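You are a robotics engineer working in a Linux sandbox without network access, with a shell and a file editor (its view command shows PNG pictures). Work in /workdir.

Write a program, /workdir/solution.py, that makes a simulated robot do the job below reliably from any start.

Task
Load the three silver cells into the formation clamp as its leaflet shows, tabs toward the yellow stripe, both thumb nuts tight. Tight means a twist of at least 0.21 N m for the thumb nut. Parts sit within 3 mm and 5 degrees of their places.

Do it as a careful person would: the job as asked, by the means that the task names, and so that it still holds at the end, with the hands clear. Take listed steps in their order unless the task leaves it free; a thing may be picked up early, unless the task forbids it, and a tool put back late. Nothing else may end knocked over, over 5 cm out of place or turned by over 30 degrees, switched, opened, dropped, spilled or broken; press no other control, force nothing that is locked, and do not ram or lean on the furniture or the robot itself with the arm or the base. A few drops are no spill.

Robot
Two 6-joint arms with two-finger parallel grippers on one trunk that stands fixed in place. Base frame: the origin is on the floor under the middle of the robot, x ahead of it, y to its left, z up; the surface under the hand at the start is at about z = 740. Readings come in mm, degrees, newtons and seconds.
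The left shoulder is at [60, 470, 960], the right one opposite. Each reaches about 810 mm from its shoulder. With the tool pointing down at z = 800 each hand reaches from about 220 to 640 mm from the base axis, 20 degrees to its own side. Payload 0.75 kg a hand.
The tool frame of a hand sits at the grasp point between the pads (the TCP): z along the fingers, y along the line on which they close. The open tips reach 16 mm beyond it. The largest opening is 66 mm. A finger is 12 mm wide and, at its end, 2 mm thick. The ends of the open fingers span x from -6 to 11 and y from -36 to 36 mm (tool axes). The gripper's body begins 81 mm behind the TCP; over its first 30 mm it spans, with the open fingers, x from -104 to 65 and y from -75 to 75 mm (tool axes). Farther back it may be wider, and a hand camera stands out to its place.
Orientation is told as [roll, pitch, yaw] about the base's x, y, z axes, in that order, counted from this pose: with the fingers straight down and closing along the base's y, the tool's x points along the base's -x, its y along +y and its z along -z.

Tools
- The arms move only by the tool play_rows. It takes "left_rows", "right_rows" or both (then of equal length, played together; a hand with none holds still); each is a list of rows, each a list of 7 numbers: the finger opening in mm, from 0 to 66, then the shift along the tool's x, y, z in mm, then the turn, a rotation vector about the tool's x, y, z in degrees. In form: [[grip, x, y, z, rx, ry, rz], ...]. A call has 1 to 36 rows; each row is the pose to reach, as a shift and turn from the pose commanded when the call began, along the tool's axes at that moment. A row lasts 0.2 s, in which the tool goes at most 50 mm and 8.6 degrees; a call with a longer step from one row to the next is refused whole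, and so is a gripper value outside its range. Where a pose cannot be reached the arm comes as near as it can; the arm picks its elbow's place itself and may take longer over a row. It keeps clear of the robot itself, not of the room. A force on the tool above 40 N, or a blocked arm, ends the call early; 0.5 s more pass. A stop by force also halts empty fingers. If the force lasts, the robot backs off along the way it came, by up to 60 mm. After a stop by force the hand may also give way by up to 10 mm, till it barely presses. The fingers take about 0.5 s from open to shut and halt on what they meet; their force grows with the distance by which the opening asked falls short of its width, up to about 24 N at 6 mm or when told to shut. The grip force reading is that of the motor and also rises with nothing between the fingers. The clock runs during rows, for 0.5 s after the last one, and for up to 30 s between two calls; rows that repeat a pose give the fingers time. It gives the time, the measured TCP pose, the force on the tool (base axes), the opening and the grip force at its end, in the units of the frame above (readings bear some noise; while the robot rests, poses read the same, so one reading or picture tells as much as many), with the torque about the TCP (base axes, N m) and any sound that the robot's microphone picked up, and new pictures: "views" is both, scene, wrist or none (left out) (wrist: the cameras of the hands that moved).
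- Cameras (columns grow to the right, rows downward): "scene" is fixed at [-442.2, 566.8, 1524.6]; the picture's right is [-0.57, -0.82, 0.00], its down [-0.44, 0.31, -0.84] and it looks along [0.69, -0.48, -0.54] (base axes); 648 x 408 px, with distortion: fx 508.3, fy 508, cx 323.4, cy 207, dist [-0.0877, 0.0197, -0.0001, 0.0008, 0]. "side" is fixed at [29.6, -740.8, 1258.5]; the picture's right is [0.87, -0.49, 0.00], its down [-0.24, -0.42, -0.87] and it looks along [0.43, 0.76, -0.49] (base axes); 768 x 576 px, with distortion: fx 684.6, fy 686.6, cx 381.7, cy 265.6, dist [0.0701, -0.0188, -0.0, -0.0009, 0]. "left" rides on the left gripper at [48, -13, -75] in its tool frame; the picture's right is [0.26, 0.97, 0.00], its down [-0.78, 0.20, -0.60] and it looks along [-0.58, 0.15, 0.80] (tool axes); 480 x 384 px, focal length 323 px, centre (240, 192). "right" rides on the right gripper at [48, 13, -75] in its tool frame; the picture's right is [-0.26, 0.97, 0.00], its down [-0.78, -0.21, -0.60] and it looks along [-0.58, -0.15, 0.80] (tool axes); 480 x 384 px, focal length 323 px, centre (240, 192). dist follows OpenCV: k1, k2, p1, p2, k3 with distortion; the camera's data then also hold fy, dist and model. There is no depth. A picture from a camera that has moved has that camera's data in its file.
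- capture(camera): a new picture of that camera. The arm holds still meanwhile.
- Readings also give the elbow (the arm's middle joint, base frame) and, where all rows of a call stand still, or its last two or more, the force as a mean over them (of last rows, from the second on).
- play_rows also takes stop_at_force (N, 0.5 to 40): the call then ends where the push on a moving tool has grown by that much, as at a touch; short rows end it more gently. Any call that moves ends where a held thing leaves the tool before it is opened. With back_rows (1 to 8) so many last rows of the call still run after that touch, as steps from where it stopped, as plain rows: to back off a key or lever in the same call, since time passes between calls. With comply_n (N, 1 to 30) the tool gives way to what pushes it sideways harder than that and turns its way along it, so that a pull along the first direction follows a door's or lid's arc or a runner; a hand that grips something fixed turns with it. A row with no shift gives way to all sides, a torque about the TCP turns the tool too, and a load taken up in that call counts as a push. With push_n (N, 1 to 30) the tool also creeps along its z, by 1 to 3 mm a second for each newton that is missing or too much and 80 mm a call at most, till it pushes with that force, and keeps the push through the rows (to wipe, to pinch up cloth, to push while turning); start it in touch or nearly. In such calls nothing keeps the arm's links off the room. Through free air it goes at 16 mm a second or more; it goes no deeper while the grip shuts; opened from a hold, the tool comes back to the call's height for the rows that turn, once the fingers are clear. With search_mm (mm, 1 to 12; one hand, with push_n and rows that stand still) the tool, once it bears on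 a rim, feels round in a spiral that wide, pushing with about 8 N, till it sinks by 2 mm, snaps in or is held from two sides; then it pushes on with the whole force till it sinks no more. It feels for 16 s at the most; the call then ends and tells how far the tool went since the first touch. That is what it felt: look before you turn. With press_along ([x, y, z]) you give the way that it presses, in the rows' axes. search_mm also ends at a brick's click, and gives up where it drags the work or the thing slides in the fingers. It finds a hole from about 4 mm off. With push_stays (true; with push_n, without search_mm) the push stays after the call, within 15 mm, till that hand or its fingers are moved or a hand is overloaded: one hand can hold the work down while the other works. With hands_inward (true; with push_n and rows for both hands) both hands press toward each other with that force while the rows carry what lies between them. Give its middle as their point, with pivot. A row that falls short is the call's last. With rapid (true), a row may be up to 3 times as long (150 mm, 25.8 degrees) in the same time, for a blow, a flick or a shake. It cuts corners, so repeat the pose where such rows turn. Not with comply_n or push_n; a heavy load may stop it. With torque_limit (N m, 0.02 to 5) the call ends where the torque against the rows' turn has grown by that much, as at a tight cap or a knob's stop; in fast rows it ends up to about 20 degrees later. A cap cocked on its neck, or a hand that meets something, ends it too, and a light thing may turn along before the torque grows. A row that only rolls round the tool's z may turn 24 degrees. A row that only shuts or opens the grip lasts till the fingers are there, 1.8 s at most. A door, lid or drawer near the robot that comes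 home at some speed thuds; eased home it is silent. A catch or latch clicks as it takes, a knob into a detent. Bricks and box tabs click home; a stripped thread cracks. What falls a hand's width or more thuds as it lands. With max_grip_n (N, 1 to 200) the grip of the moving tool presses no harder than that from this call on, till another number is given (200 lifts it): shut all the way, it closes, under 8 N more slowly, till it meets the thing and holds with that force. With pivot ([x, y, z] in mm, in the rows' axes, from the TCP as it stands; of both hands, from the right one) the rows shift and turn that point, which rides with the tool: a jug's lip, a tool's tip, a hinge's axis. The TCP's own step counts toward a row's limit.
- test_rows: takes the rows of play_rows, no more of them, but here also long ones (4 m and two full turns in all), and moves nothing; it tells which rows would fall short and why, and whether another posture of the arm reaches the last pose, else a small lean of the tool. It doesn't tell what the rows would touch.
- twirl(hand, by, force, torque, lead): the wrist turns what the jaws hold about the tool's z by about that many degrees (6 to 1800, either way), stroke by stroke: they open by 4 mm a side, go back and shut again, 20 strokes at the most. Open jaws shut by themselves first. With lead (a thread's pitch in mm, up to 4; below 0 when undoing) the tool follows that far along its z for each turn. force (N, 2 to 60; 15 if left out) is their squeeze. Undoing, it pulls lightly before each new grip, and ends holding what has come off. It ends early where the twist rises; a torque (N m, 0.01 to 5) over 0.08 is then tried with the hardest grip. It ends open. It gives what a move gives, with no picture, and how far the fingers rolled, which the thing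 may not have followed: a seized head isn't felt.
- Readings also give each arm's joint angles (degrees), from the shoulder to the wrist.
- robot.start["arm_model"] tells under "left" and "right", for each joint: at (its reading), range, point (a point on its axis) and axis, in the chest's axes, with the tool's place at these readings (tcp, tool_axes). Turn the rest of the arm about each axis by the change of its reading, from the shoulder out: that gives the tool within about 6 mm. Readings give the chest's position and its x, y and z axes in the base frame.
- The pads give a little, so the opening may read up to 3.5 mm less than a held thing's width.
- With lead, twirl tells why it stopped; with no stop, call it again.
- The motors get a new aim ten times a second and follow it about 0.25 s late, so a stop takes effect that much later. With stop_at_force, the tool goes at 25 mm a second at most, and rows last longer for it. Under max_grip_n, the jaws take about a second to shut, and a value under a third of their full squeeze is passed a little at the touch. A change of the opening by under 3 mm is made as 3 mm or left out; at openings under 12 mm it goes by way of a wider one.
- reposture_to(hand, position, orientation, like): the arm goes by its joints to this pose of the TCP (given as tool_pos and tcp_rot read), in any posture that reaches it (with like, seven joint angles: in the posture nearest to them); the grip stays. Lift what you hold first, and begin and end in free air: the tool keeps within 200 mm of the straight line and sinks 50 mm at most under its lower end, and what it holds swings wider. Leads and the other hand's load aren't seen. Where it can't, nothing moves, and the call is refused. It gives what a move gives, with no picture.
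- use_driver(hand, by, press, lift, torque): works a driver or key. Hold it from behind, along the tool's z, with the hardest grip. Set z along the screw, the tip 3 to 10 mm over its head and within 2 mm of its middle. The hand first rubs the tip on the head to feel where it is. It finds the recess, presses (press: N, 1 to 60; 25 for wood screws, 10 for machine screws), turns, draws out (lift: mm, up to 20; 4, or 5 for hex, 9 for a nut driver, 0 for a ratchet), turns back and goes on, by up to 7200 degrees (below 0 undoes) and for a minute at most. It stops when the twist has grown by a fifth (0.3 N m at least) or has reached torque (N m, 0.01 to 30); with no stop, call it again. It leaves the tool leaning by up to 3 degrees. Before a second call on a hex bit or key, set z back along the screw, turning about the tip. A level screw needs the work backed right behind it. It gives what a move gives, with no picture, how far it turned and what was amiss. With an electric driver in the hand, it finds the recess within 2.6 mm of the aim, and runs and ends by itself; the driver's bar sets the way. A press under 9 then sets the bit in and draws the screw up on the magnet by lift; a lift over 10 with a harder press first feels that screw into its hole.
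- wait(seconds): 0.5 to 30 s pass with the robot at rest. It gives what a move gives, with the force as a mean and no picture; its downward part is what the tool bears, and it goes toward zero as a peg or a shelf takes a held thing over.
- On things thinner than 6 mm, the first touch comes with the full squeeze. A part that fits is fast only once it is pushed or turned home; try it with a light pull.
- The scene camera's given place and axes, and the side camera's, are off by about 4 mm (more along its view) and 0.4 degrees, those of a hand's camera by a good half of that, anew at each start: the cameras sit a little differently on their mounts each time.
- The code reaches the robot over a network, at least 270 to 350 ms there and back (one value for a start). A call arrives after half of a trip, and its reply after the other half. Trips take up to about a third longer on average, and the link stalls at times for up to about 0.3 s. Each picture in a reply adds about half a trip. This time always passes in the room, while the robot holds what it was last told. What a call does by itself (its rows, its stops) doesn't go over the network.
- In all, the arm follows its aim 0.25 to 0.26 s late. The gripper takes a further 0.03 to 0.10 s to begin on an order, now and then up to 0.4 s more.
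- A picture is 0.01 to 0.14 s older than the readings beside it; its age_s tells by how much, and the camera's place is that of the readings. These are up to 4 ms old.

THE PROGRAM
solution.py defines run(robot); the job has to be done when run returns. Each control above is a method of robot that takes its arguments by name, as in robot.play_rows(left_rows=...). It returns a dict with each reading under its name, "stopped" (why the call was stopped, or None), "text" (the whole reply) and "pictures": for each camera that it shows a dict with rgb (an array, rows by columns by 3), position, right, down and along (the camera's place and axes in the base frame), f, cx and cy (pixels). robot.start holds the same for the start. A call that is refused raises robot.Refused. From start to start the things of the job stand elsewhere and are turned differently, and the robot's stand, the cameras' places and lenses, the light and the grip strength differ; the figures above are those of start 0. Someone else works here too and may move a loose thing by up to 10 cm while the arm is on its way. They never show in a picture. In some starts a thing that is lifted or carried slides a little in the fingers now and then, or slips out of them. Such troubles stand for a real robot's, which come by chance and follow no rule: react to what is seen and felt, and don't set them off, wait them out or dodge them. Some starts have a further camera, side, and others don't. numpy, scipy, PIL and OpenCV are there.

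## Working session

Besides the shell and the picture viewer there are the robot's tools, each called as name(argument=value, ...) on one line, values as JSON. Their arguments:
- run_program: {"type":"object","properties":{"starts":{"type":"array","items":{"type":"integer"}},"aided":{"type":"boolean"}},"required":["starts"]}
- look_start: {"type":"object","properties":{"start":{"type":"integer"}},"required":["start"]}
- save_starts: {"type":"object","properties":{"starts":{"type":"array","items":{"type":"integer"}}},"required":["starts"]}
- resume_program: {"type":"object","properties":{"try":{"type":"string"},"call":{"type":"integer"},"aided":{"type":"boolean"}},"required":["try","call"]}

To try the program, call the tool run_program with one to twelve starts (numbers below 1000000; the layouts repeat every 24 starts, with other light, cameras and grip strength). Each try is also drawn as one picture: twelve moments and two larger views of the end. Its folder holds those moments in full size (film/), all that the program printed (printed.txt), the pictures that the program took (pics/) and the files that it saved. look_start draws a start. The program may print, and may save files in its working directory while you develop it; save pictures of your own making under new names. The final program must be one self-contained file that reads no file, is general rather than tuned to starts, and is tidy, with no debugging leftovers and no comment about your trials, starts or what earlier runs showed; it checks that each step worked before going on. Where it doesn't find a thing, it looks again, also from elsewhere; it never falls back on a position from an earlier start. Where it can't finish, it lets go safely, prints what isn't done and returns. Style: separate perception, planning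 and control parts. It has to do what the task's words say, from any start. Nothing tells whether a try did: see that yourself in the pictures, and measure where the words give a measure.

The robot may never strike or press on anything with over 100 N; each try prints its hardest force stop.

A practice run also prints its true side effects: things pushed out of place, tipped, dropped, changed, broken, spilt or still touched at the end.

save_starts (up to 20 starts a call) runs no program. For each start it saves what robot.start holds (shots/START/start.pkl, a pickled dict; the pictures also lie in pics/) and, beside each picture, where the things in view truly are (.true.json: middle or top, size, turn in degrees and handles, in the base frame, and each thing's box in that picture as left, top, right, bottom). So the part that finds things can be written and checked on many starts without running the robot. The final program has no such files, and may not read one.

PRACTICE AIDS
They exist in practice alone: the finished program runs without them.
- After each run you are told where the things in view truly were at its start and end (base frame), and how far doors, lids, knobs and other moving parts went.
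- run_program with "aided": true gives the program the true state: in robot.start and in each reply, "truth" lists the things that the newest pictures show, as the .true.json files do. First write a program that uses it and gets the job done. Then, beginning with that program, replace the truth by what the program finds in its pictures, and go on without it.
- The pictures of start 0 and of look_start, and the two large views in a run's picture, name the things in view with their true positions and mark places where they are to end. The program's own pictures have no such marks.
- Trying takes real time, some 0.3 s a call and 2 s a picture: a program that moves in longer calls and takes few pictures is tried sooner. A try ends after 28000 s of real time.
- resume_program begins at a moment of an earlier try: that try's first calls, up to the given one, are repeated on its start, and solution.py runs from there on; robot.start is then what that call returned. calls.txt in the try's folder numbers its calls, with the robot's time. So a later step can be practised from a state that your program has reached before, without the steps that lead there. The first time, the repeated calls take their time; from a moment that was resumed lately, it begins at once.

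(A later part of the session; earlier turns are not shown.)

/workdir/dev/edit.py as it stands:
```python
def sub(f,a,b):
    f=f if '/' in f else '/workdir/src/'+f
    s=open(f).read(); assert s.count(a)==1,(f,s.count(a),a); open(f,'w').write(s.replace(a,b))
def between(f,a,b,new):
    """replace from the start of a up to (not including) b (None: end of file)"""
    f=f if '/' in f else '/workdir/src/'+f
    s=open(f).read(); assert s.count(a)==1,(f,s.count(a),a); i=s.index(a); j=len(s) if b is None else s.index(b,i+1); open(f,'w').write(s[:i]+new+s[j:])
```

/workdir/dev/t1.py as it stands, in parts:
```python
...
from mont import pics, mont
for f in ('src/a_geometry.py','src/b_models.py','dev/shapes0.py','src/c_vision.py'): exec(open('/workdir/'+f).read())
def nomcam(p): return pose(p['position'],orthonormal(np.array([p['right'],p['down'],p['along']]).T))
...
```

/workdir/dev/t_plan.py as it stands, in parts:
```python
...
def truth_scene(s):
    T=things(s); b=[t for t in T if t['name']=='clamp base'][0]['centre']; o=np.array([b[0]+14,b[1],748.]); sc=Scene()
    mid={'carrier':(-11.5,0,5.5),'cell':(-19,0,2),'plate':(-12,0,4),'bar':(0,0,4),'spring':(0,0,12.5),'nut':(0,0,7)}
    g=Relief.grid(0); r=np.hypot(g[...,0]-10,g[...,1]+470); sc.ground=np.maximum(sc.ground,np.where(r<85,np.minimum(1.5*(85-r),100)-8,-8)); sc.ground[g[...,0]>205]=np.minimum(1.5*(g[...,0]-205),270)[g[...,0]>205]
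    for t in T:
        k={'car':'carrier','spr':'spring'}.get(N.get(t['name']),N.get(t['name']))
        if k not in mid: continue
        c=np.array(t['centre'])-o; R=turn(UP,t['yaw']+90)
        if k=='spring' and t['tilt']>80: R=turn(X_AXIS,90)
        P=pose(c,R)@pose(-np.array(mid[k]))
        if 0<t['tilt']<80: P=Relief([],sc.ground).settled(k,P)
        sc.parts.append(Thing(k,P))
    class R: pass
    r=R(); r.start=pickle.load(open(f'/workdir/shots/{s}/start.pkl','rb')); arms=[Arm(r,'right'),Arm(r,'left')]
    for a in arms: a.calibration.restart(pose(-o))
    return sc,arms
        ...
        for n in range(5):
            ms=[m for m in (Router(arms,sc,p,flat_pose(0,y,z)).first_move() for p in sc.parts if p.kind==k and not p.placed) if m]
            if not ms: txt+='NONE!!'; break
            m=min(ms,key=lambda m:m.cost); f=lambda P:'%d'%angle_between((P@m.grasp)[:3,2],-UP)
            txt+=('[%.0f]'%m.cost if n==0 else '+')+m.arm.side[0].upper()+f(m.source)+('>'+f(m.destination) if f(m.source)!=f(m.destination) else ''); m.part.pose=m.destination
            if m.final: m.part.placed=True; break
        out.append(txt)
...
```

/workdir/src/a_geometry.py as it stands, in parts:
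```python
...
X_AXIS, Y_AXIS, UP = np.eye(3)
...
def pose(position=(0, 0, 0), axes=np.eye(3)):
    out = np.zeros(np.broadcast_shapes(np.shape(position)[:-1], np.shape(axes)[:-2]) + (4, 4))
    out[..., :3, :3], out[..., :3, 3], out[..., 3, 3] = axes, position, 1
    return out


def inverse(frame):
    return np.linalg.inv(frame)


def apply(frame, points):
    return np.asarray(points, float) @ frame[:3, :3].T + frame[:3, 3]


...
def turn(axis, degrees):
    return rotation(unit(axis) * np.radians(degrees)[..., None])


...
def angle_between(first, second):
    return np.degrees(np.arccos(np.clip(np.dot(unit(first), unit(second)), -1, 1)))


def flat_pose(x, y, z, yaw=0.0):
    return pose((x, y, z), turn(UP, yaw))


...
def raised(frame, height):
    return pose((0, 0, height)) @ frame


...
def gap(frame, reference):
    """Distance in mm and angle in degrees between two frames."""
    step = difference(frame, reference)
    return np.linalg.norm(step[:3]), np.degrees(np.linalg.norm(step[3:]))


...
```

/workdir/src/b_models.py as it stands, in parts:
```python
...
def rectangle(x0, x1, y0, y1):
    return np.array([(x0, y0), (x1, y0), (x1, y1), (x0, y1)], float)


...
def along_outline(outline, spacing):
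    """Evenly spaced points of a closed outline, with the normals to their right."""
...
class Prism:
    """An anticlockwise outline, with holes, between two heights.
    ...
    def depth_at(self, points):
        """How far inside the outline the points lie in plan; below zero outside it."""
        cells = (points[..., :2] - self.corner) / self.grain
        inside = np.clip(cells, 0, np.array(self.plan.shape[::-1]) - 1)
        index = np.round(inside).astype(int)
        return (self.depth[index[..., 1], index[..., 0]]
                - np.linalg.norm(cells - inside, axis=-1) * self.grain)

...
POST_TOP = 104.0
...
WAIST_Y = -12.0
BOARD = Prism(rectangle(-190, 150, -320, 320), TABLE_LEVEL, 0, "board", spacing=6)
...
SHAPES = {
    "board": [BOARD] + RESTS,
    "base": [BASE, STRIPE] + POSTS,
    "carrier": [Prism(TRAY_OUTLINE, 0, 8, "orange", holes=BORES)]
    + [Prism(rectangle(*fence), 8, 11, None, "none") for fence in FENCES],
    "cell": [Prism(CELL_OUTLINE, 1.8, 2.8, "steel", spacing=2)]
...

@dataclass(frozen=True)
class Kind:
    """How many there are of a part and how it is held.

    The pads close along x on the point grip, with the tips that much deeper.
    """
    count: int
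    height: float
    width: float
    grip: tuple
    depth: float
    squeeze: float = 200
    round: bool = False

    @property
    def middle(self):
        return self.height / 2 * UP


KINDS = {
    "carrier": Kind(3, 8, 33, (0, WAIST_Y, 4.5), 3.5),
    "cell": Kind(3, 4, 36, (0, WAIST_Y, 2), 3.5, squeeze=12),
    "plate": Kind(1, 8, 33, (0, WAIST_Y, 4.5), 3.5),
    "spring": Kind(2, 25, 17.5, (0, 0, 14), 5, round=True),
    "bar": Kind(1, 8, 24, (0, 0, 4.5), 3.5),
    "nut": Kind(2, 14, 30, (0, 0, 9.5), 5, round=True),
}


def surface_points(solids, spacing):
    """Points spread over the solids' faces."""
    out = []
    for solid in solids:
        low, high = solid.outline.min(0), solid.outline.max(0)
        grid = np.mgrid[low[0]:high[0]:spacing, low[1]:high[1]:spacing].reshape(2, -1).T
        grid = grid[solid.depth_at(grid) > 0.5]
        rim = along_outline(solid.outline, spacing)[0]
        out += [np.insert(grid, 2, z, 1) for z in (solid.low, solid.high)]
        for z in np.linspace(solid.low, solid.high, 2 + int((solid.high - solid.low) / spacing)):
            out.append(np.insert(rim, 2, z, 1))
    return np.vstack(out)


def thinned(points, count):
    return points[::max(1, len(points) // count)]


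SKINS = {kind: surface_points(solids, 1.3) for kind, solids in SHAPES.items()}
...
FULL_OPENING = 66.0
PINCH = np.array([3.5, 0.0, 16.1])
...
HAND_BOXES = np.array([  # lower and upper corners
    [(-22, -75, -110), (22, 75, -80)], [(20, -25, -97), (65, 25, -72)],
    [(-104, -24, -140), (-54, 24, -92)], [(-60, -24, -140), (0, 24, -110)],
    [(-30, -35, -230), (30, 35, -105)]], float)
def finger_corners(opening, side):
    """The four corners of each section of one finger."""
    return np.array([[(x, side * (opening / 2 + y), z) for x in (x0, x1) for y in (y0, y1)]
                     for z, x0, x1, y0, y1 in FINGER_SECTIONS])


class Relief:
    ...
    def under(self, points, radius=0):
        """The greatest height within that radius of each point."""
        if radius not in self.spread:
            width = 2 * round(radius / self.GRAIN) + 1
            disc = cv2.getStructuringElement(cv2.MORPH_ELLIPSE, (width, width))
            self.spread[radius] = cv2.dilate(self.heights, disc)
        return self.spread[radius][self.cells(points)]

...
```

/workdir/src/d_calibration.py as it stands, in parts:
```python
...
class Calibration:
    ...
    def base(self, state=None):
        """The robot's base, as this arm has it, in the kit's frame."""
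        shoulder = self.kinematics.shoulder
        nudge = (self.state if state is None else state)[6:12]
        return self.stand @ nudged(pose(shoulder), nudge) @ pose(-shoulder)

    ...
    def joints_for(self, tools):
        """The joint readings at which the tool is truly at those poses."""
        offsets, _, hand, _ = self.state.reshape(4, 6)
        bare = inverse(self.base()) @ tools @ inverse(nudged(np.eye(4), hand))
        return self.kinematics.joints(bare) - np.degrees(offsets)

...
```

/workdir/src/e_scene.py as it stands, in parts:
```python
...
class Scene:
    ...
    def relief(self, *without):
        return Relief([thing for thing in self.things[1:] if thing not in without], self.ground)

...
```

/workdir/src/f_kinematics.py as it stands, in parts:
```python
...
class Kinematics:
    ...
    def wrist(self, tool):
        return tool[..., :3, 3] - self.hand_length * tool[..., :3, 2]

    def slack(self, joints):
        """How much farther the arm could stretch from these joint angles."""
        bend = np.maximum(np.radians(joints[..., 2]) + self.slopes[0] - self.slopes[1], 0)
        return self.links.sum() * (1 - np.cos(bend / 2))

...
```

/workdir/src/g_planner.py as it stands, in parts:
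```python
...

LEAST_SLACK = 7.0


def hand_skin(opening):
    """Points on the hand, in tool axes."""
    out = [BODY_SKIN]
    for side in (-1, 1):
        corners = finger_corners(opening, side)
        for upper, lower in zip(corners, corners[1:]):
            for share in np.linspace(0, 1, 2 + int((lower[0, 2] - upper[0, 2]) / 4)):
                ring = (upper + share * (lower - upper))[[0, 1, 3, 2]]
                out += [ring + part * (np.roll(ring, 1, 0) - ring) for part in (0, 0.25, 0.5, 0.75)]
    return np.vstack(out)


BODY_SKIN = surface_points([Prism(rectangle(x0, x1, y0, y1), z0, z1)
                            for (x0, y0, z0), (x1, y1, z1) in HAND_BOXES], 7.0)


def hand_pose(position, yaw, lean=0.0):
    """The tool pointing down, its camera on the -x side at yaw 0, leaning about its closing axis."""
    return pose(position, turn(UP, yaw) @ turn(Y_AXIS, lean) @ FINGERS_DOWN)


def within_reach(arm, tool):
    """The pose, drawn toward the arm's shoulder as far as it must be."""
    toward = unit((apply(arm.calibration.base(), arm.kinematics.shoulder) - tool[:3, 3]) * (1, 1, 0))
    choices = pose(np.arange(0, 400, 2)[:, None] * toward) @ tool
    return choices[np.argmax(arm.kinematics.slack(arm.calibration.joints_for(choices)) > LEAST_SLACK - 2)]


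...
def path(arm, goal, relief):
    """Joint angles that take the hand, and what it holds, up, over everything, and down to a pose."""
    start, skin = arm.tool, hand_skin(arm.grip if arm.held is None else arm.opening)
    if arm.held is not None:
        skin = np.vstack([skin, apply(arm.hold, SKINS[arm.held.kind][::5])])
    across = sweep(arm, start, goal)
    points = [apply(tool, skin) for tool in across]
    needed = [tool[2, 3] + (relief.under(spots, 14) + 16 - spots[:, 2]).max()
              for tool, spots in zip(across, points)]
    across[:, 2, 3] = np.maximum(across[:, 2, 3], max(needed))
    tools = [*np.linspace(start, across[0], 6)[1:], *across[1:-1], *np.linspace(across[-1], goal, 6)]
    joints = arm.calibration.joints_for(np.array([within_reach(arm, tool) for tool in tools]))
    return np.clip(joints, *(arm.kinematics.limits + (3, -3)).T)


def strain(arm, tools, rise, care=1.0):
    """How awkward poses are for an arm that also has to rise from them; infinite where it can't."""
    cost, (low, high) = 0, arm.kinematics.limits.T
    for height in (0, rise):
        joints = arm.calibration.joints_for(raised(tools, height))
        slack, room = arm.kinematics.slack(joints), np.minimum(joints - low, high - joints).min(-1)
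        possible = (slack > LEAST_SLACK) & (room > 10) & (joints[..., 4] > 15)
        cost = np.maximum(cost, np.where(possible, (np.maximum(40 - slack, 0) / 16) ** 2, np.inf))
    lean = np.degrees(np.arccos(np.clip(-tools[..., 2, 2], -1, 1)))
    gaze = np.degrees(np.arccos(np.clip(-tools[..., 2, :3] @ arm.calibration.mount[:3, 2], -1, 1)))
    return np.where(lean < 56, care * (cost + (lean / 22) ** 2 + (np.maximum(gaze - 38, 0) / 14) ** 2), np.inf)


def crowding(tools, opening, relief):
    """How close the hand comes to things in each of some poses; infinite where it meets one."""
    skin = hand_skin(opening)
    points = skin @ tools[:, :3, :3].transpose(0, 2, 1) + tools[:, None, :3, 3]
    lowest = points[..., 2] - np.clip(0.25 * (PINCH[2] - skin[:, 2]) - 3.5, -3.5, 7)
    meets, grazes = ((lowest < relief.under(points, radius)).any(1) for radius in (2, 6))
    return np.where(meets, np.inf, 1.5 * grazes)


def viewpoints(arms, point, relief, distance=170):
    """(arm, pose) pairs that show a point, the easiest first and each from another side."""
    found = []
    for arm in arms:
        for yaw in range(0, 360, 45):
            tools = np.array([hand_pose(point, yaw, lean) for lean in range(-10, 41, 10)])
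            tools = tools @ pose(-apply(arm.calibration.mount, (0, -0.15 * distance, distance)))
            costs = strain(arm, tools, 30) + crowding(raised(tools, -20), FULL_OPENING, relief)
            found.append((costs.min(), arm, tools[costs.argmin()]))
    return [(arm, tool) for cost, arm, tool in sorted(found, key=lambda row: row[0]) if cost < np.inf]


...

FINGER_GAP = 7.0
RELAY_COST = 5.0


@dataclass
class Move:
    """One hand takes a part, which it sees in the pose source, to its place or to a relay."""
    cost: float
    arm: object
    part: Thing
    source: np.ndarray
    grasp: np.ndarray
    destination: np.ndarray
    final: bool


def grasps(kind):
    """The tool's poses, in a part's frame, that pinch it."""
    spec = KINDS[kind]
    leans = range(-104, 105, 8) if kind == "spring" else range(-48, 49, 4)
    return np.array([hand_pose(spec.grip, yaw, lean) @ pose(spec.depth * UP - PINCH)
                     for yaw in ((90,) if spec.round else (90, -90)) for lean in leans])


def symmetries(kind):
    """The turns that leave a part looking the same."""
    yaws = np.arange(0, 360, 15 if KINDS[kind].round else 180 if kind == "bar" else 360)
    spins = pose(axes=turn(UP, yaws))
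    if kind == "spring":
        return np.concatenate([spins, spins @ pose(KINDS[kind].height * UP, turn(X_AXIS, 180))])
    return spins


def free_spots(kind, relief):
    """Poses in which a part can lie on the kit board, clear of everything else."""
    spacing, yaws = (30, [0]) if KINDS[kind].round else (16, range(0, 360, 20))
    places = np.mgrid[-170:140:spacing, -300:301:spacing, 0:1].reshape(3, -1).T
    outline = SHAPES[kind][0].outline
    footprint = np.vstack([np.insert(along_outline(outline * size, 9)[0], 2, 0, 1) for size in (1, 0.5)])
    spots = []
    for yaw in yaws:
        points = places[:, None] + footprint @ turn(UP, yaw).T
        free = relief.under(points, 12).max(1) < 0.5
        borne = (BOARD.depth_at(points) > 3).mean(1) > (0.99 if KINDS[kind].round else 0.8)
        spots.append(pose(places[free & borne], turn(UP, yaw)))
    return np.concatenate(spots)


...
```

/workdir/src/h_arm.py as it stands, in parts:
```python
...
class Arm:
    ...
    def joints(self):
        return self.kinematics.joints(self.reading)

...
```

```bash
cd /workdir && python3 - <<'E'
import sys; sys.path.insert(0,'dev')
from edit import *
between('b_models.py','@dataclass(frozen=True)\nclass Kind','def surface_points','''@dataclass(frozen=True)
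class Grip:
    """Where a part can be pinched: across that width, along x at yaw 90 and along y at yaw 0."""
    point: tuple
    width: float
    yaw: float = 90
    cost: float = 0
    final: bool = True


@dataclass(frozen=True)
class Kind:
    """How many there are of a part, and how it is held: depth is from grip point to finger tips."""
    count: int
    height: float
    span: float
    grips: tuple
    depth: float = 3.5
    squeeze: float = 200
    round: bool = False

    @property
    def middle(self):
        return self.height / 2 * UP


TRAY_GRIPS = (Grip((0, WAIST_Y, 4.5), 33), Grip((-37, 30, 4.5), 54, 0, cost=1.5),
              Grip((0, -72, 4.5), 32, cost=10, final=False), Grip((0, 72, 4.5), 32, cost=10, final=False))
KINDS = {
    "carrier": Kind(3, 8, 70, TRAY_GRIPS),
    "cell": Kind(3, 4, 45, (Grip((0, WAIST_Y, 2), 36), Grip((-31, 30, 2), 38, 0, 3, False)), squeeze=12),
    "plate": Kind(1, 8, 70, TRAY_GRIPS),
    "spring": Kind(2, 25, 0, (Grip((0, 0, 14), 17.5),), depth=5, round=True),
    "bar": Kind(1, 8, 70, (Grip((0, 0, 4.5), 24), Grip((0, -20, 4.5), 24, cost=2), Grip((0, 20, 4.5), 24, cost=2))),
    "nut": Kind(2, 14, 0, (Grip((0, 0, 9.5), 30),), depth=5, round=True),
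}


''')
between('g_planner.py','def hand_skin','def hand_pose','''def hand_skin(opening):
    """Points on the hand, in tool axes."""
    out = [BODY_SKIN]
    for side in (-1, 1):
        corners = finger_corners(opening, side)
        for upper, lower in zip(corners, corners[1:]):
            for share in np.linspace(0, 1, 1 + int((lower[0, 2] - upper[0, 2]) / 5), endpoint=False):
                ring = (lower + share * (upper - lower))[[0, 1, 3, 2]]
                out += [ring, (ring + np.roll(ring, 1, 0)) / 2]
    return np.vstack(out)


BODY_SKIN = surface_points([Prism(rectangle(x0, x1, y0, y1), z0, z1)
                            for (x0, y0, z0), (x1, y1, z1) in HAND_BOXES], 11.0)


''')
between('g_planner.py','def crowding','def viewpoints','''def crowding(tools, opening, relief):
    """How close the hand comes to things in each of some poses; infinite where it meets one."""
    skin, costs = hand_skin(opening), [np.zeros(0)]
    margin = np.clip(0.2 * (PINCH[2] - skin[:, 2]) - 4, -4, 5)
    for first in range(0, len(tools), 500):
        some = tools[first:first + 500]
        points = skin @ some[:, :3, :3].transpose(0, 2, 1) + some[:, None, :3, 3]
        meets, grazes = ((points[..., 2] - margin < relief.under(points, radius)) for radius in (2, 6))
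        costs.append(np.where(meets.any(1), np.inf, grazes.any(1) + 3.0 * grazes[:, margin > 4].any(1)))
    return np.concatenate(costs)


''')
between('g_planner.py','FINGER_GAP = 7.0','def symmetries','''FINGER_GAP = 7.0
RELAY_COST = 5.0


@dataclass(frozen=True, eq=False)
class Grasp:
    """An arm with a grip, and the tool's pose in the part's frame."""
    arm: object
    grip: Grip
    tool: np.ndarray


@dataclass
class Move:
    """One hand takes a part to its place or to a relay.

    The hand comes down in the pose approach, in the frame that the part has as source.
    """
    cost: float
    part: Thing
    grasp: Grasp
    source: np.ndarray
    approach: np.ndarray
    opening: float
    destination: np.ndarray
    final: bool


def grasps(arms, kind):
    spec = KINDS[kind]
    leans = range(-104, 105, 8) if kind == "spring" else range(-44, 45, 4)
    return [Grasp(arm, grip, hand_pose(grip.point, grip.yaw + side, lean) @ pose(spec.depth * UP - PINCH))
            for arm in arms for grip in spec.grips for side in ((0,) if spec.round else (0, 180))
            for lean in leans]


def skews(kind):
    """(yaw, roll, pitch) by which the hand may be off a grasp, since the part gives way.

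    Closing the fingers undoes yaw and roll; a round part undoes pitch when it is set down.
    """
    if KINDS[kind].round:
        return [(yaw, 0, pitch) for yaw in (0, -15, 15, -30, 30) for pitch in (0, -12, 12, -24, 24)
                if kind == "spring" and abs(pitch) < 20 or kind == "nut" and not yaw]
    return [(yaw, roll, 0) for yaw in (0, -8, 8, -16, 16) for roll in (0, -4, 4)]


def skewing(tools, yaw, roll, pitch):
    """The motions that turn hands about their finger tips by a skew."""
    closing, tips = tools[:, :3, 1], tools[:, :3, :3] @ PINCH + tools[:, :3, 3]
    axes = turn(UP, yaw) @ turn(np.cross(UP, closing), roll) @ turn(closing, pitch)
    return pose(tips, axes) @ pose(-tips)


''')
between('g_planner.py','def free_spots',None,'''def footprint(kind):
    outline = SHAPES[kind][0].outline
    return np.vstack([np.insert(along_outline(outline * size, 8)[0], 2, 0, 1) for size in (1, 0.5)])


def free_spots(kind, relief):
    """Poses in which a part can lie on the kit board, clear of everything else."""
    spacing, yaws = (35, [0]) if KINDS[kind].round else (14, range(0, 360, 15))
    places = np.mgrid[-165:140:spacing, -295:301:spacing, 0:1].reshape(3, -1).T
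    spots = []
    for yaw in yaws:
        points = places[:, None] + footprint(kind) @ turn(UP, yaw).T
        free = relief.under(points, 10).max(1) < 0.5
        borne = (BOARD.depth_at(points) > 3).mean(1) > (0.99 if KINDS[kind].round else 0.8)
        spots.append(pose(places[free & borne], turn(UP, yaw)))
    spots = np.concatenate(spots)
    return spots[np.random.default_rng(0).permutation(len(spots))[:900]]


class Router:
    """Finds the cheapest series of grasps that takes a part to its place.

    Costs are tabled by station (its place, then the free spots) and by grasp, each for the
    best of the part's symmetries.
    """

    def __init__(self, arms, scene, part, goal):
        self.part, self.kind, self.goal = part, part.kind, goal
        self.here, self.elsewhere = scene.relief(), scene.relief(part)
        self.arms, self.grasps = arms, grasps(arms, part.kind)
        self.tools = np.array([grasp.tool for grasp in self.grasps])
        self.sides = np.array([arms.index(grasp.arm) for grasp in self.grasps])
        self.grip_costs = np.array([grasp.grip.cost for grasp in self.grasps])
        self.openings = np.array([grasp.grip.width + 2 * FINGER_GAP for grasp in self.grasps])
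        self.turns = symmetries(part.kind)

    def rate(self, tools, relief=None, rise=45, care=1.0, wider=0.0):
        """Costs of hand poses, whose last index is the grasp's; with a relief, of crowding too."""
        costs = np.full(tools.shape[:-2], np.inf)
        for side, arm in enumerate(self.arms):
            chosen = (self.sides == side) & (tools[..., 2, 2] < -0.5)
            costs[chosen] = strain(arm, tools[chosen], rise, care)
        for opening in set(self.openings) if relief else ():
            chosen = (self.openings == opening) & (costs < 40)
            costs[chosen] += crowding(tools[chosen], min(opening + wider, FULL_OPENING), relief)
        return np.where(costs < 40, costs, np.inf)

    def hands(self, frame):
        return (frame @ self.turns)[:, None] @ self.tools

    def picks(self, skew):
        """For each grasp with a skew: its cost, the part's pose as taken, the hand's, its opening."""
        yaw, roll, pitch = skew
        tools, wider = self.hands(self.part.pose), 0.3 * abs(yaw)
        motions = skewing(tools.reshape(-1, 4, 4), *skew).reshape(tools.shape)
        costs = self.rate(motions @ tools, self.here, wider=wider)
        best, each = costs.argmin(0), np.arange(len(self.grasps))
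        costs, motions = costs[best, each], motions[best, each]
        if yaw:
            swung = np.array([apply(motion @ self.part.pose, thinned(SKINS[self.kind], 300)) for motion in motions])
            costs[(self.elsewhere.under(swung, 2) > swung[..., 2] + 5).any(1)] = np.inf
        costs += self.grip_costs + (abs(yaw) / 4 + abs(roll) + abs(pitch) / 8)
        return costs, self.part.pose @ self.turns[best], motions @ tools[best, each], self.openings + wider

    def onward(self, spots, finish):
        """For each grasp, the cost of going on by way of relays, and the spots on that way."""
        cost, ways = np.full(len(finish), np.inf), [[]] * len(finish)
        for _ in range(3):
            leaving = spots + np.minimum(finish, cost) + self.grip_costs
            via = spots + leaving.min(1, keepdims=True) + RELAY_COST
            ways = [[spot] + ([] if finish[grasp] <= cost[grasp] else ways[grasp])
                    for spot, grasp in ((spot, leaving[spot].argmin()) for spot in via.argmin(0))]
            cost = via.min(0)
        return cost, ways

    def move(self, cost, pick, index, destination, final):
        _, sources, tools, openings = pick
        return Move(cost, self.part, self.grasps[index], sources[index], inverse(sources[index]) @ tools[index],
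                    min(openings[index], FULL_OPENING), destination, final)

    def first_move(self):
        """The first move of the best way, or None where there is no way."""
        ends = self.rate(self.hands(self.goal), self.elsewhere, POST_TOP + 15 - self.goal[2, 3], care=2)
        finish = np.where([grasp.grip.final for grasp in self.grasps], ends.min(0), np.inf)
        options, best = [], None
        for skew in skews(self.kind):
            options.append(self.picks(skew))
            totals = options[-1][0] + finish
            if not skew[2] and totals.min() < (best.cost if best else np.inf):
                index = totals.argmin()
                best = self.move(totals[index], options[-1], index,
                                 self.goal @ self.turns[ends[:, index].argmin()], True)
            if best and best.cost < RELAY_COST + 1:
                return best
        places = free_spots(self.kind, self.elsewhere)
        spots = np.array([self.rate(self.hands(place)).min(0) for place in places])
        starts, checked = np.array([option[0] for option in options]), {}
        while len(places):
            cost, ways = self.onward(spots, finish)
            option, index = np.unravel_index((starts + cost).argmin(), starts.shape)
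            total = starts[option, index] + cost[index]
            if total >= (best.cost if best else np.inf):
                break
            if all(spot in checked for spot in ways[index]):
                spot = ways[index][0]
                return self.move(total, options[option], index, places[spot] @ self.turns[checked[spot][index]], False)
            for spot in ways[index]:
                costs = self.rate(self.hands(places[spot]), self.elsewhere)
                spots[spot], checked[spot] = costs.min(0), costs.argmin(0)
        return best


''')
sub('dev/t_plan.py',"Router(arms,sc,p,flat_pose(0,y,z)).first_move()","Router(arms,sc,p,flat_pose(0,y,z)).first_move()")
between('dev/t_plan.py',"            m=min(ms","            if m.final","""            m=min(ms,key=lambda m:m.cost); f=lambda T:'%d'%round(angle_between(T[:3,2],-UP)); a,b=f(m.source@m.approach),f(m.destination@m.grasp.tool); sk=gap(m.approach,m.grasp.tool)[1]
            txt+=('[%.0f]'%m.cost if n==0 else '+')+m.grasp.arm.side[0].upper()+['','l','e','e'][KINDS[k].grips.index(m.grasp.grip)]+a+('>'+b if a!=b else '')+('s%d'%round(sk) if sk>1 else ''); m.part.pose=m.destination
""")
sub('dev/t_plan.py',"sc.ground[g[...,0]>205]=np.minimum(1.5*(g[...,0]-205),270)[g[...,0]>205]","m=(g[...,0]>212)&(g[...,1]>-305); sc.ground[m]=np.minimum(2.5*(g[...,0]-212),270)[m]")
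E
export OMP_NUM_THREADS=1 OPENBLAS_NUM_THREADS=1; (python3 dev/t_plan.py $(seq 0 2 23) > /tmp/a & python3 dev/t_plan.py $(seq 1 2 23) >/tmp/b; wait; sort -n /tmp/a /tmp/b)
```

```text
0 6s ca:[6]Ll20 ce:[4]R12 ca:[6]Ll20 ce:[3]R16 ca:[6]Ll20 ce:[3]R16 pl:[29]Re40s16+R16 sp:[6]R32 sp:[22]R33>48s21+R8 ba:[4]R20 nu:[6]R8>32 nu:[0]R8
1 10s ca:[7]L0+R8 ce:[2]R8 ca:[8]Ll0+R8 ce:[2]R8 ca:[11]Ll28+R8 ce:[5]R9>8s4 pl:NONE!! sp:[4]R24 sp:[0]R0 ba:[2]R12 nu:[3]R20 nu:[0]R0
2 12s ca:[6]L0+R0 ce:[1]R0 ca:[6]L4+R0 ce:[1]R0 ca:[8]Ll12+R0 ce:[1]R0 pl:[6]Rl16s8 sp:[1]R8 sp:[0]R0 ba:[1]R0 nu:[1]R8 nu:[0]R0
3 4s ca:[6]Ll20 ce:[4]R12 ca:[6]Ll20 ce:[3]R16 ca:[6]Ll20 ce:[3]R16 pl:[29]Re40s16+R16 sp:[6]R32 sp:[0]R8 ba:[5]R31>20 nu:[6]R28 nu:[0]R4
4 12s ca:[6]L0+R4 ce:[1]R4 ca:[6]L8+R4 ce:[1]R4 ca:[6]L0+R4 ce:[1]R4 pl:[22]Re32s8+R4 sp:[3]R16 sp:[2]R8 ba:[1]R8 nu:[2]R20 nu:[0]R8>0
5 4s ca:[6]Ll20 ce:[4]R12 ca:[6]Ll20 ce:[3]R16 ca:[6]Ll20 ce:[3]R16 pl:[29]Re40s16+R16 sp:[6]R32 sp:[0]R8 ba:[4]R20 nu:[6]R28 nu:[8]R12>40
6 10s ca:[6]L0+R0 ce:[1]R0 ca:[6]L0+R4 ce:[1]R0 ca:[8]Ll0+R4 ce:[1]R0 pl:[5]R24 sp:[1]R8 sp:[1]R0 ba:[1]R0 nu:[1]R12 nu:[0]R0
7 11s ca:[6]L8+R8 ce:[1]R4 ca:[6]L0+R8 ce:[1]R4 ca:[8]L16+R8 ce:[1]R4 pl:[22]Re32s8+R4 sp:[3]R16 sp:[0]R0 ba:[1]R8 nu:[2]R20 nu:[0]R0
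8 7s ca:[6]Ll20 ce:[4]R12 ca:[6]Ll20 ce:[3]R16 ca:[16]Ll36+R24 ce:[3]R16 pl:[29]Re40s16+R16 sp:[2]L16 sp:NONE!! ba:[4]R20 nu:[6]R28 nu:[10]R8>24s24+R4
9 11s ca:[7]L0+R8 ce:[2]R8 ca:[8]Ll0+R8 ce:[2]R8 ca:[11]Ll28+R8 ce:[5]R9>8s4 pl:NONE!! sp:[4]R24 sp:[22]R40s12+R0 ba:[2]R12 nu:[3]R20 nu:[3]R16
10 3s ca:[6]Ll20 ce:[4]R12 ca:[6]Ll20 ce:[3]R16 ca:[6]Ll20 ce:[3]R16 pl:[29]Re40s16+R20 sp:[6]R32 sp:[0]R8 ba:[4]R20 nu:[6]R8>32 nu:[0]R4
11 4s ca:[6]Ll20 ce:[4]R12 ca:[6]Ll20 ce:[3]R16 ca:[6]Ll20 ce:[3]R16 pl:[31]Re40s16+Ll20 sp:[6]R32 sp:[0]R8 ba:[4]R20 nu:[6]R28 nu:[0]R4
12 12s ca:[6]L0+R0 ce:[1]R0 ca:[6]L0+R0 ce:[1]R0 ca:[8]Ll0+R0 ce:[1]R0 pl:[6]Rl24 sp:[1]R8 sp:[0]R0 ba:[1]R0 nu:[1]R12 nu:[0]R0
13 2s ca:[3]Ll8 ce:[1]R4 ca:[3]Ll8 ce:[1]R4 ca:[5]L24 ce:[1]R4 pl:[13]L32+Ll8 sp:[4]R24 sp:[0]R0 ba:[1]R8 nu:[3]R20 nu:[5]R8>28
14 3s ca:[3]Ll8 ce:[1]R4 ca:[3]Ll8 ce:[1]R4 ca:[3]Ll8 ce:[1]R4 pl:[13]R32s9 sp:[4]R24 sp:[0]R0 ba:[1]R8 nu:[3]R20 nu:[5]R40>8
15 11s ca:[5]L8+R0 ce:[1]R0 ca:[6]L4+R0 ce:[1]R0 ca:[8]Ll12+R0 ce:[1]R0 pl:[24]Re32s16+R0 sp:[1]R8 sp:[4]R24 ba:[0]R0 nu:[1]R8 nu:[0]R4
16 10s ca:[7]L0+R8 ce:[2]R8 ca:[8]Ll0+R8 ce:[2]R8 ca:[11]Ll28+R8 ce:[5]R9>8s4 pl:NONE!! sp:[4]R24 sp:[0]R0 ba:[2]R12 nu:[4]R20 nu:[5]R18>24
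17 4s ca:[6]Ll20 ce:[4]R12 ca:[6]Ll20 ce:[3]R16 ca:[6]Ll20 ce:[3]R16 pl:[29]Re40s16+R16 sp:[6]R32 sp:[0]R8 ba:[4]R20 nu:[5]R8>32 nu:[11]R17>28s24+R4
18 4s ca:[6]Ll20 ce:[4]R12 ca:[6]Ll20 ce:[3]R16 ca:[6]Ll20 ce:[3]R16 pl:[29]Re40s16+R16 sp:[6]R32 sp:[0]R8 ba:[4]R27>20 nu:[6]R28 nu:[12]R16>36s24+R4
19 13s ca:[3]Ll8 ce:[12]R20+L24 ca:[3]Ll8 ce:[7]R24 ca:[3]Ll8 ce:[6]R28 pl:NONE!! sp:[0]L8 sp:[21]R33>48s12+R16 ba:[5]L24>20 nu:[3]L16 nu:[1]R12
20 12s ca:[6]L0+R0 ce:[1]R0 ca:[6]L4+R0 ce:[1]R0 ca:[9]L12s8+R0 ce:[1]R0 pl:[6]Rl16s8 sp:[1]R8 sp:[0]R0 ba:[0]R0 nu:[1]R8 nu:[0]R8
21 4s ca:[6]Ll20 ce:[4]R12 ca:[6]Ll20 ce:[3]R16 ca:[6]Ll20 ce:[3]R16 pl:[30]Re40s16+R24 sp:[3]L16 sp:[0]R8 ba:[4]R20 nu:[6]R28 nu:[0]R4
22 13s ca:[6]L0+R0 ce:[1]R0 ca:[6]L0+R0 ce:[1]R0 ca:[20]Le24s8+R0 ce:[1]R0 pl:[6]Rl16s8 sp:[1]R8 sp:[0]R0 ba:[1]R0 nu:[1]R8 nu:[11]R13>28s24+R0
23 13s ca:[6]L0+R0 ce:[1]R0 ca:[6]L0+R0 ce:[1]R0 ca:[8]Ll12+R0 ce:[1]R0 pl:[6]Rl16s8 sp:[1]R8 sp:[0]R0 ba:[1]R0 nu:[1]R8 nu:[0]R4
```

```bash
cd /workdir && cat > /tmp/d.py <<'E'
import sys; sys.path.insert(0,'/workdir/dev')
from t_plan import *
sc,arms=truth_scene(1); a=arms[0]; k=a.kinematics
print(k.shoulder,k.links,k.hand_length,np.degrees(k.slopes),k.limits.tolist())
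for lean in (0,8,16,24):
  T=hand_pose((96,-187,10),-90,lean)@pose(3.5*UP-PINCH)
  for h in(0,45):
    j=a.calibration.joints_for(raised(T,h)); print(lean,h,j.round(0),k.slack(j).round(1),(apply(inverse(a.calibration.base()),k.wrist(raised(T,h)))-k.shoulder).round(0),strain(a,T,45),crowding(T[None],50,sc.relief()))
E
python3 /tmp/d.py
```

```text
[  60.1 -470.1  960.1] [305.83212715 300.01419967] 199.74278189507675 [78.77608106 89.99617958] [[-175.0, 175.0], [-104.0, 70.0], [2.0, 178.0], [-175.0, 175.0], [-105.0, 126.0], [-175.0, 175.0]]
0 0 [ 15.  65.  37.   0.  78. 105.] 15.6 [571. 150.  10.] inf [1.]
0 45 [ 15.  62.  35.   0.  83. 105.] 13.1 [571. 150.  55.] inf [1.]
8 0 [ 12.  63.  42.   8.  73. 100.] 22.4 [571. 120.   8.] inf [1.]
8 45 [ 12.  59.  41.   8.  79. 100.] 20.1 [571. 120.  53.] inf [1.]
16 0 [ 9. 61. 46. 17. 71. 94.] 27.7 [571.  91.   1.] inf [1.]
16 45 [ 9. 58. 45. 16. 76. 95.] 25.9 [571.  91.  46.] inf [1.]
24 0 [ 6. 61. 48. 26. 70. 87.] 31.3 [571.  64. -10.] inf [1.]
24 45 [ 6. 57. 48. 25. 74. 90.] 30.3 [571.  64.  35.] inf [1.]
```

```bash
cd /workdir && python3 - <<'E'
import sys; sys.path.insert(0,'dev')
from edit import *
sub('g_planner.py','''        slack, room = arm.kinematics.slack(joints), np.minimum(joints - low, high - joints).min(-1)
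        possible = (slack > LEAST_SLACK) & (room > 10) & (joints[..., 4] > 15)
''','''        slack, room = arm.kinematics.slack(joints), np.minimum(joints - low, high - joints)
        possible = (slack > LEAST_SLACK) & (room > LEAST_ROOM).all(-1) & (joints[..., 4] > 15)
''')
sub('g_planner.py','LEAST_SLACK = 7.0\n','LEAST_SLACK = 7.0\nLEAST_ROOM = (8, 2.5, 8, 8, 8, 12)\n')
sub('g_planner.py','''for yaw in (0, -8, 8, -16, 16) for roll in (0, -4, 4)]''','''for yaw in (0, -8, 8, -16, 16, -24, 24) for roll in (0, -4, 4)]''')
sub('g_planner.py','''    return choices[np.argmax(arm.kinematics.slack(arm.calibration.joints_for(choices)) > LEAST_SLACK - 2)]''','''    return choices[np.argmax(arm.kinematics.slack(arm.calibration.joints_for(choices)) > LEAST_SLACK - 2)]''')
sub('g_planner.py','(arm.kinematics.limits + (3, -3))','(arm.kinematics.limits + (1, -1))')
E
export OMP_NUM_THREADS=1 OPENBLAS_NUM_THREADS=1; (python3 dev/t_plan.py 0 2 4 8 14 18 22 > /tmp/a & python3 dev/t_plan.py 1 9 11 13 15 19  >/tmp/b; wait; sort -n /tmp/a /tmp/b)
```

```text
0 6s ca:[6]Ll20 ce:[4]R12 ca:[6]Ll20 ce:[3]R16 ca:[6]Ll20 ce:[3]R16 pl:[25]Re28s8+R16 sp:[6]R32 sp:[22]R40s12+R8 ba:[4]R20 nu:[6]R8>32 nu:[0]R8
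1 11s ca:[7]L0+R8 ce:[2]R8 ca:[8]L16+R8 ce:[2]R8 ca:[11]Ll24+R8 ce:[3]R12 pl:[25]Re32s16+R8 sp:[4]R24 sp:[0]R0 ba:[2]R12 nu:[3]R20 nu:[0]R0
2 12s ca:[6]L0+R0 ce:[1]R0 ca:[6]L4+R0 ce:[1]R0 ca:[8]Ll12+R0 ce:[1]R0 pl:[4]Rl16 sp:[1]R8 sp:[0]R0 ba:[1]R0 nu:[1]R8 nu:[0]R0
4 13s ca:[6]L0+R4 ce:[1]R4 ca:[6]L8+R4 ce:[1]R4 ca:[6]L0+R4 ce:[1]R4 pl:[12]Rl20s8 sp:[3]R16 sp:[2]R8 ba:[1]R8 nu:[2]R20 nu:[0]R8>0
8 7s ca:[6]Ll20 ce:[4]R12 ca:[6]Ll20 ce:[3]R16 ca:[12]L20+R20 ce:[3]R16 pl:[25]Re28s8+R16 sp:[2]L16 sp:[29]R40s29+R8 ba:[4]R20 nu:[6]R28 nu:[10]R8>24s24+R4
9 12s ca:[7]L0+R8 ce:[2]R8 ca:[8]L16+R8 ce:[2]R8 ca:[11]Ll24+R8 ce:[3]R12 pl:[25]Re32s16+R8 sp:[4]R24 sp:[22]R40s12+R0 ba:[2]R12 nu:[3]R20 nu:[3]R16
11 4s ca:[6]Ll20 ce:[4]R12 ca:[6]Ll20 ce:[3]R16 ca:[6]Ll20 ce:[3]R16 pl:[27]Re28s8+R24 sp:[6]L24 sp:[0]R8 ba:[4]R20 nu:[6]R28 nu:[0]R4
13 2s ca:[3]Ll8 ce:[1]R4 ca:[3]Ll8 ce:[1]R4 ca:[5]L24 ce:[1]R4 pl:[11]L24+Ll8 sp:[4]R24 sp:[0]R0 ba:[1]R8 nu:[3]R20 nu:[5]R12>24
14 3s ca:[3]Ll8 ce:[1]R4 ca:[3]Ll8 ce:[1]R4 ca:[3]Ll8 ce:[1]R4 pl:[7]R28 sp:[4]R24 sp:[0]R0 ba:[1]R8 nu:[3]R20 nu:[5]R40>8
15 11s ca:[5]L8+R0 ce:[1]R0 ca:[6]L4+R0 ce:[1]R0 ca:[8]Ll12+R0 ce:[1]R0 pl:[19]R36s9+R0 sp:[1]R8 sp:[2]R16 ba:[0]R0 nu:[1]R8 nu:[0]R4
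18 7s ca:[6]Ll20 ce:[4]R12 ca:[6]Ll20 ce:[3]R16 ca:[6]Ll24 ce:[3]R16 pl:[25]Re28s8+R16 sp:[6]R32 sp:[0]R8 ba:[4]R27>20 nu:[6]R28 nu:[12]R13>32s24+R4
19 13s ca:[3]Ll8 ce:[12]R16+L24 ca:[3]Ll8 ce:[7]R24 ca:[3]Ll8 ce:[6]R28 pl:[20]Ll20s4 sp:[0]L8 sp:[21]R33>48s12+R16 ba:[5]L24>20 nu:[2]L12 nu:[1]R12
22 12s ca:[6]L0+R0 ce:[1]R0 ca:[6]L0+R0 ce:[1]R0 ca:[15]L28s4+R0 ce:[1]R0 pl:[4]Rl16 sp:[1]R8 sp:[0]R0 ba:[1]R0 nu:[1]R8 nu:[11]R13>28s24+R0
```

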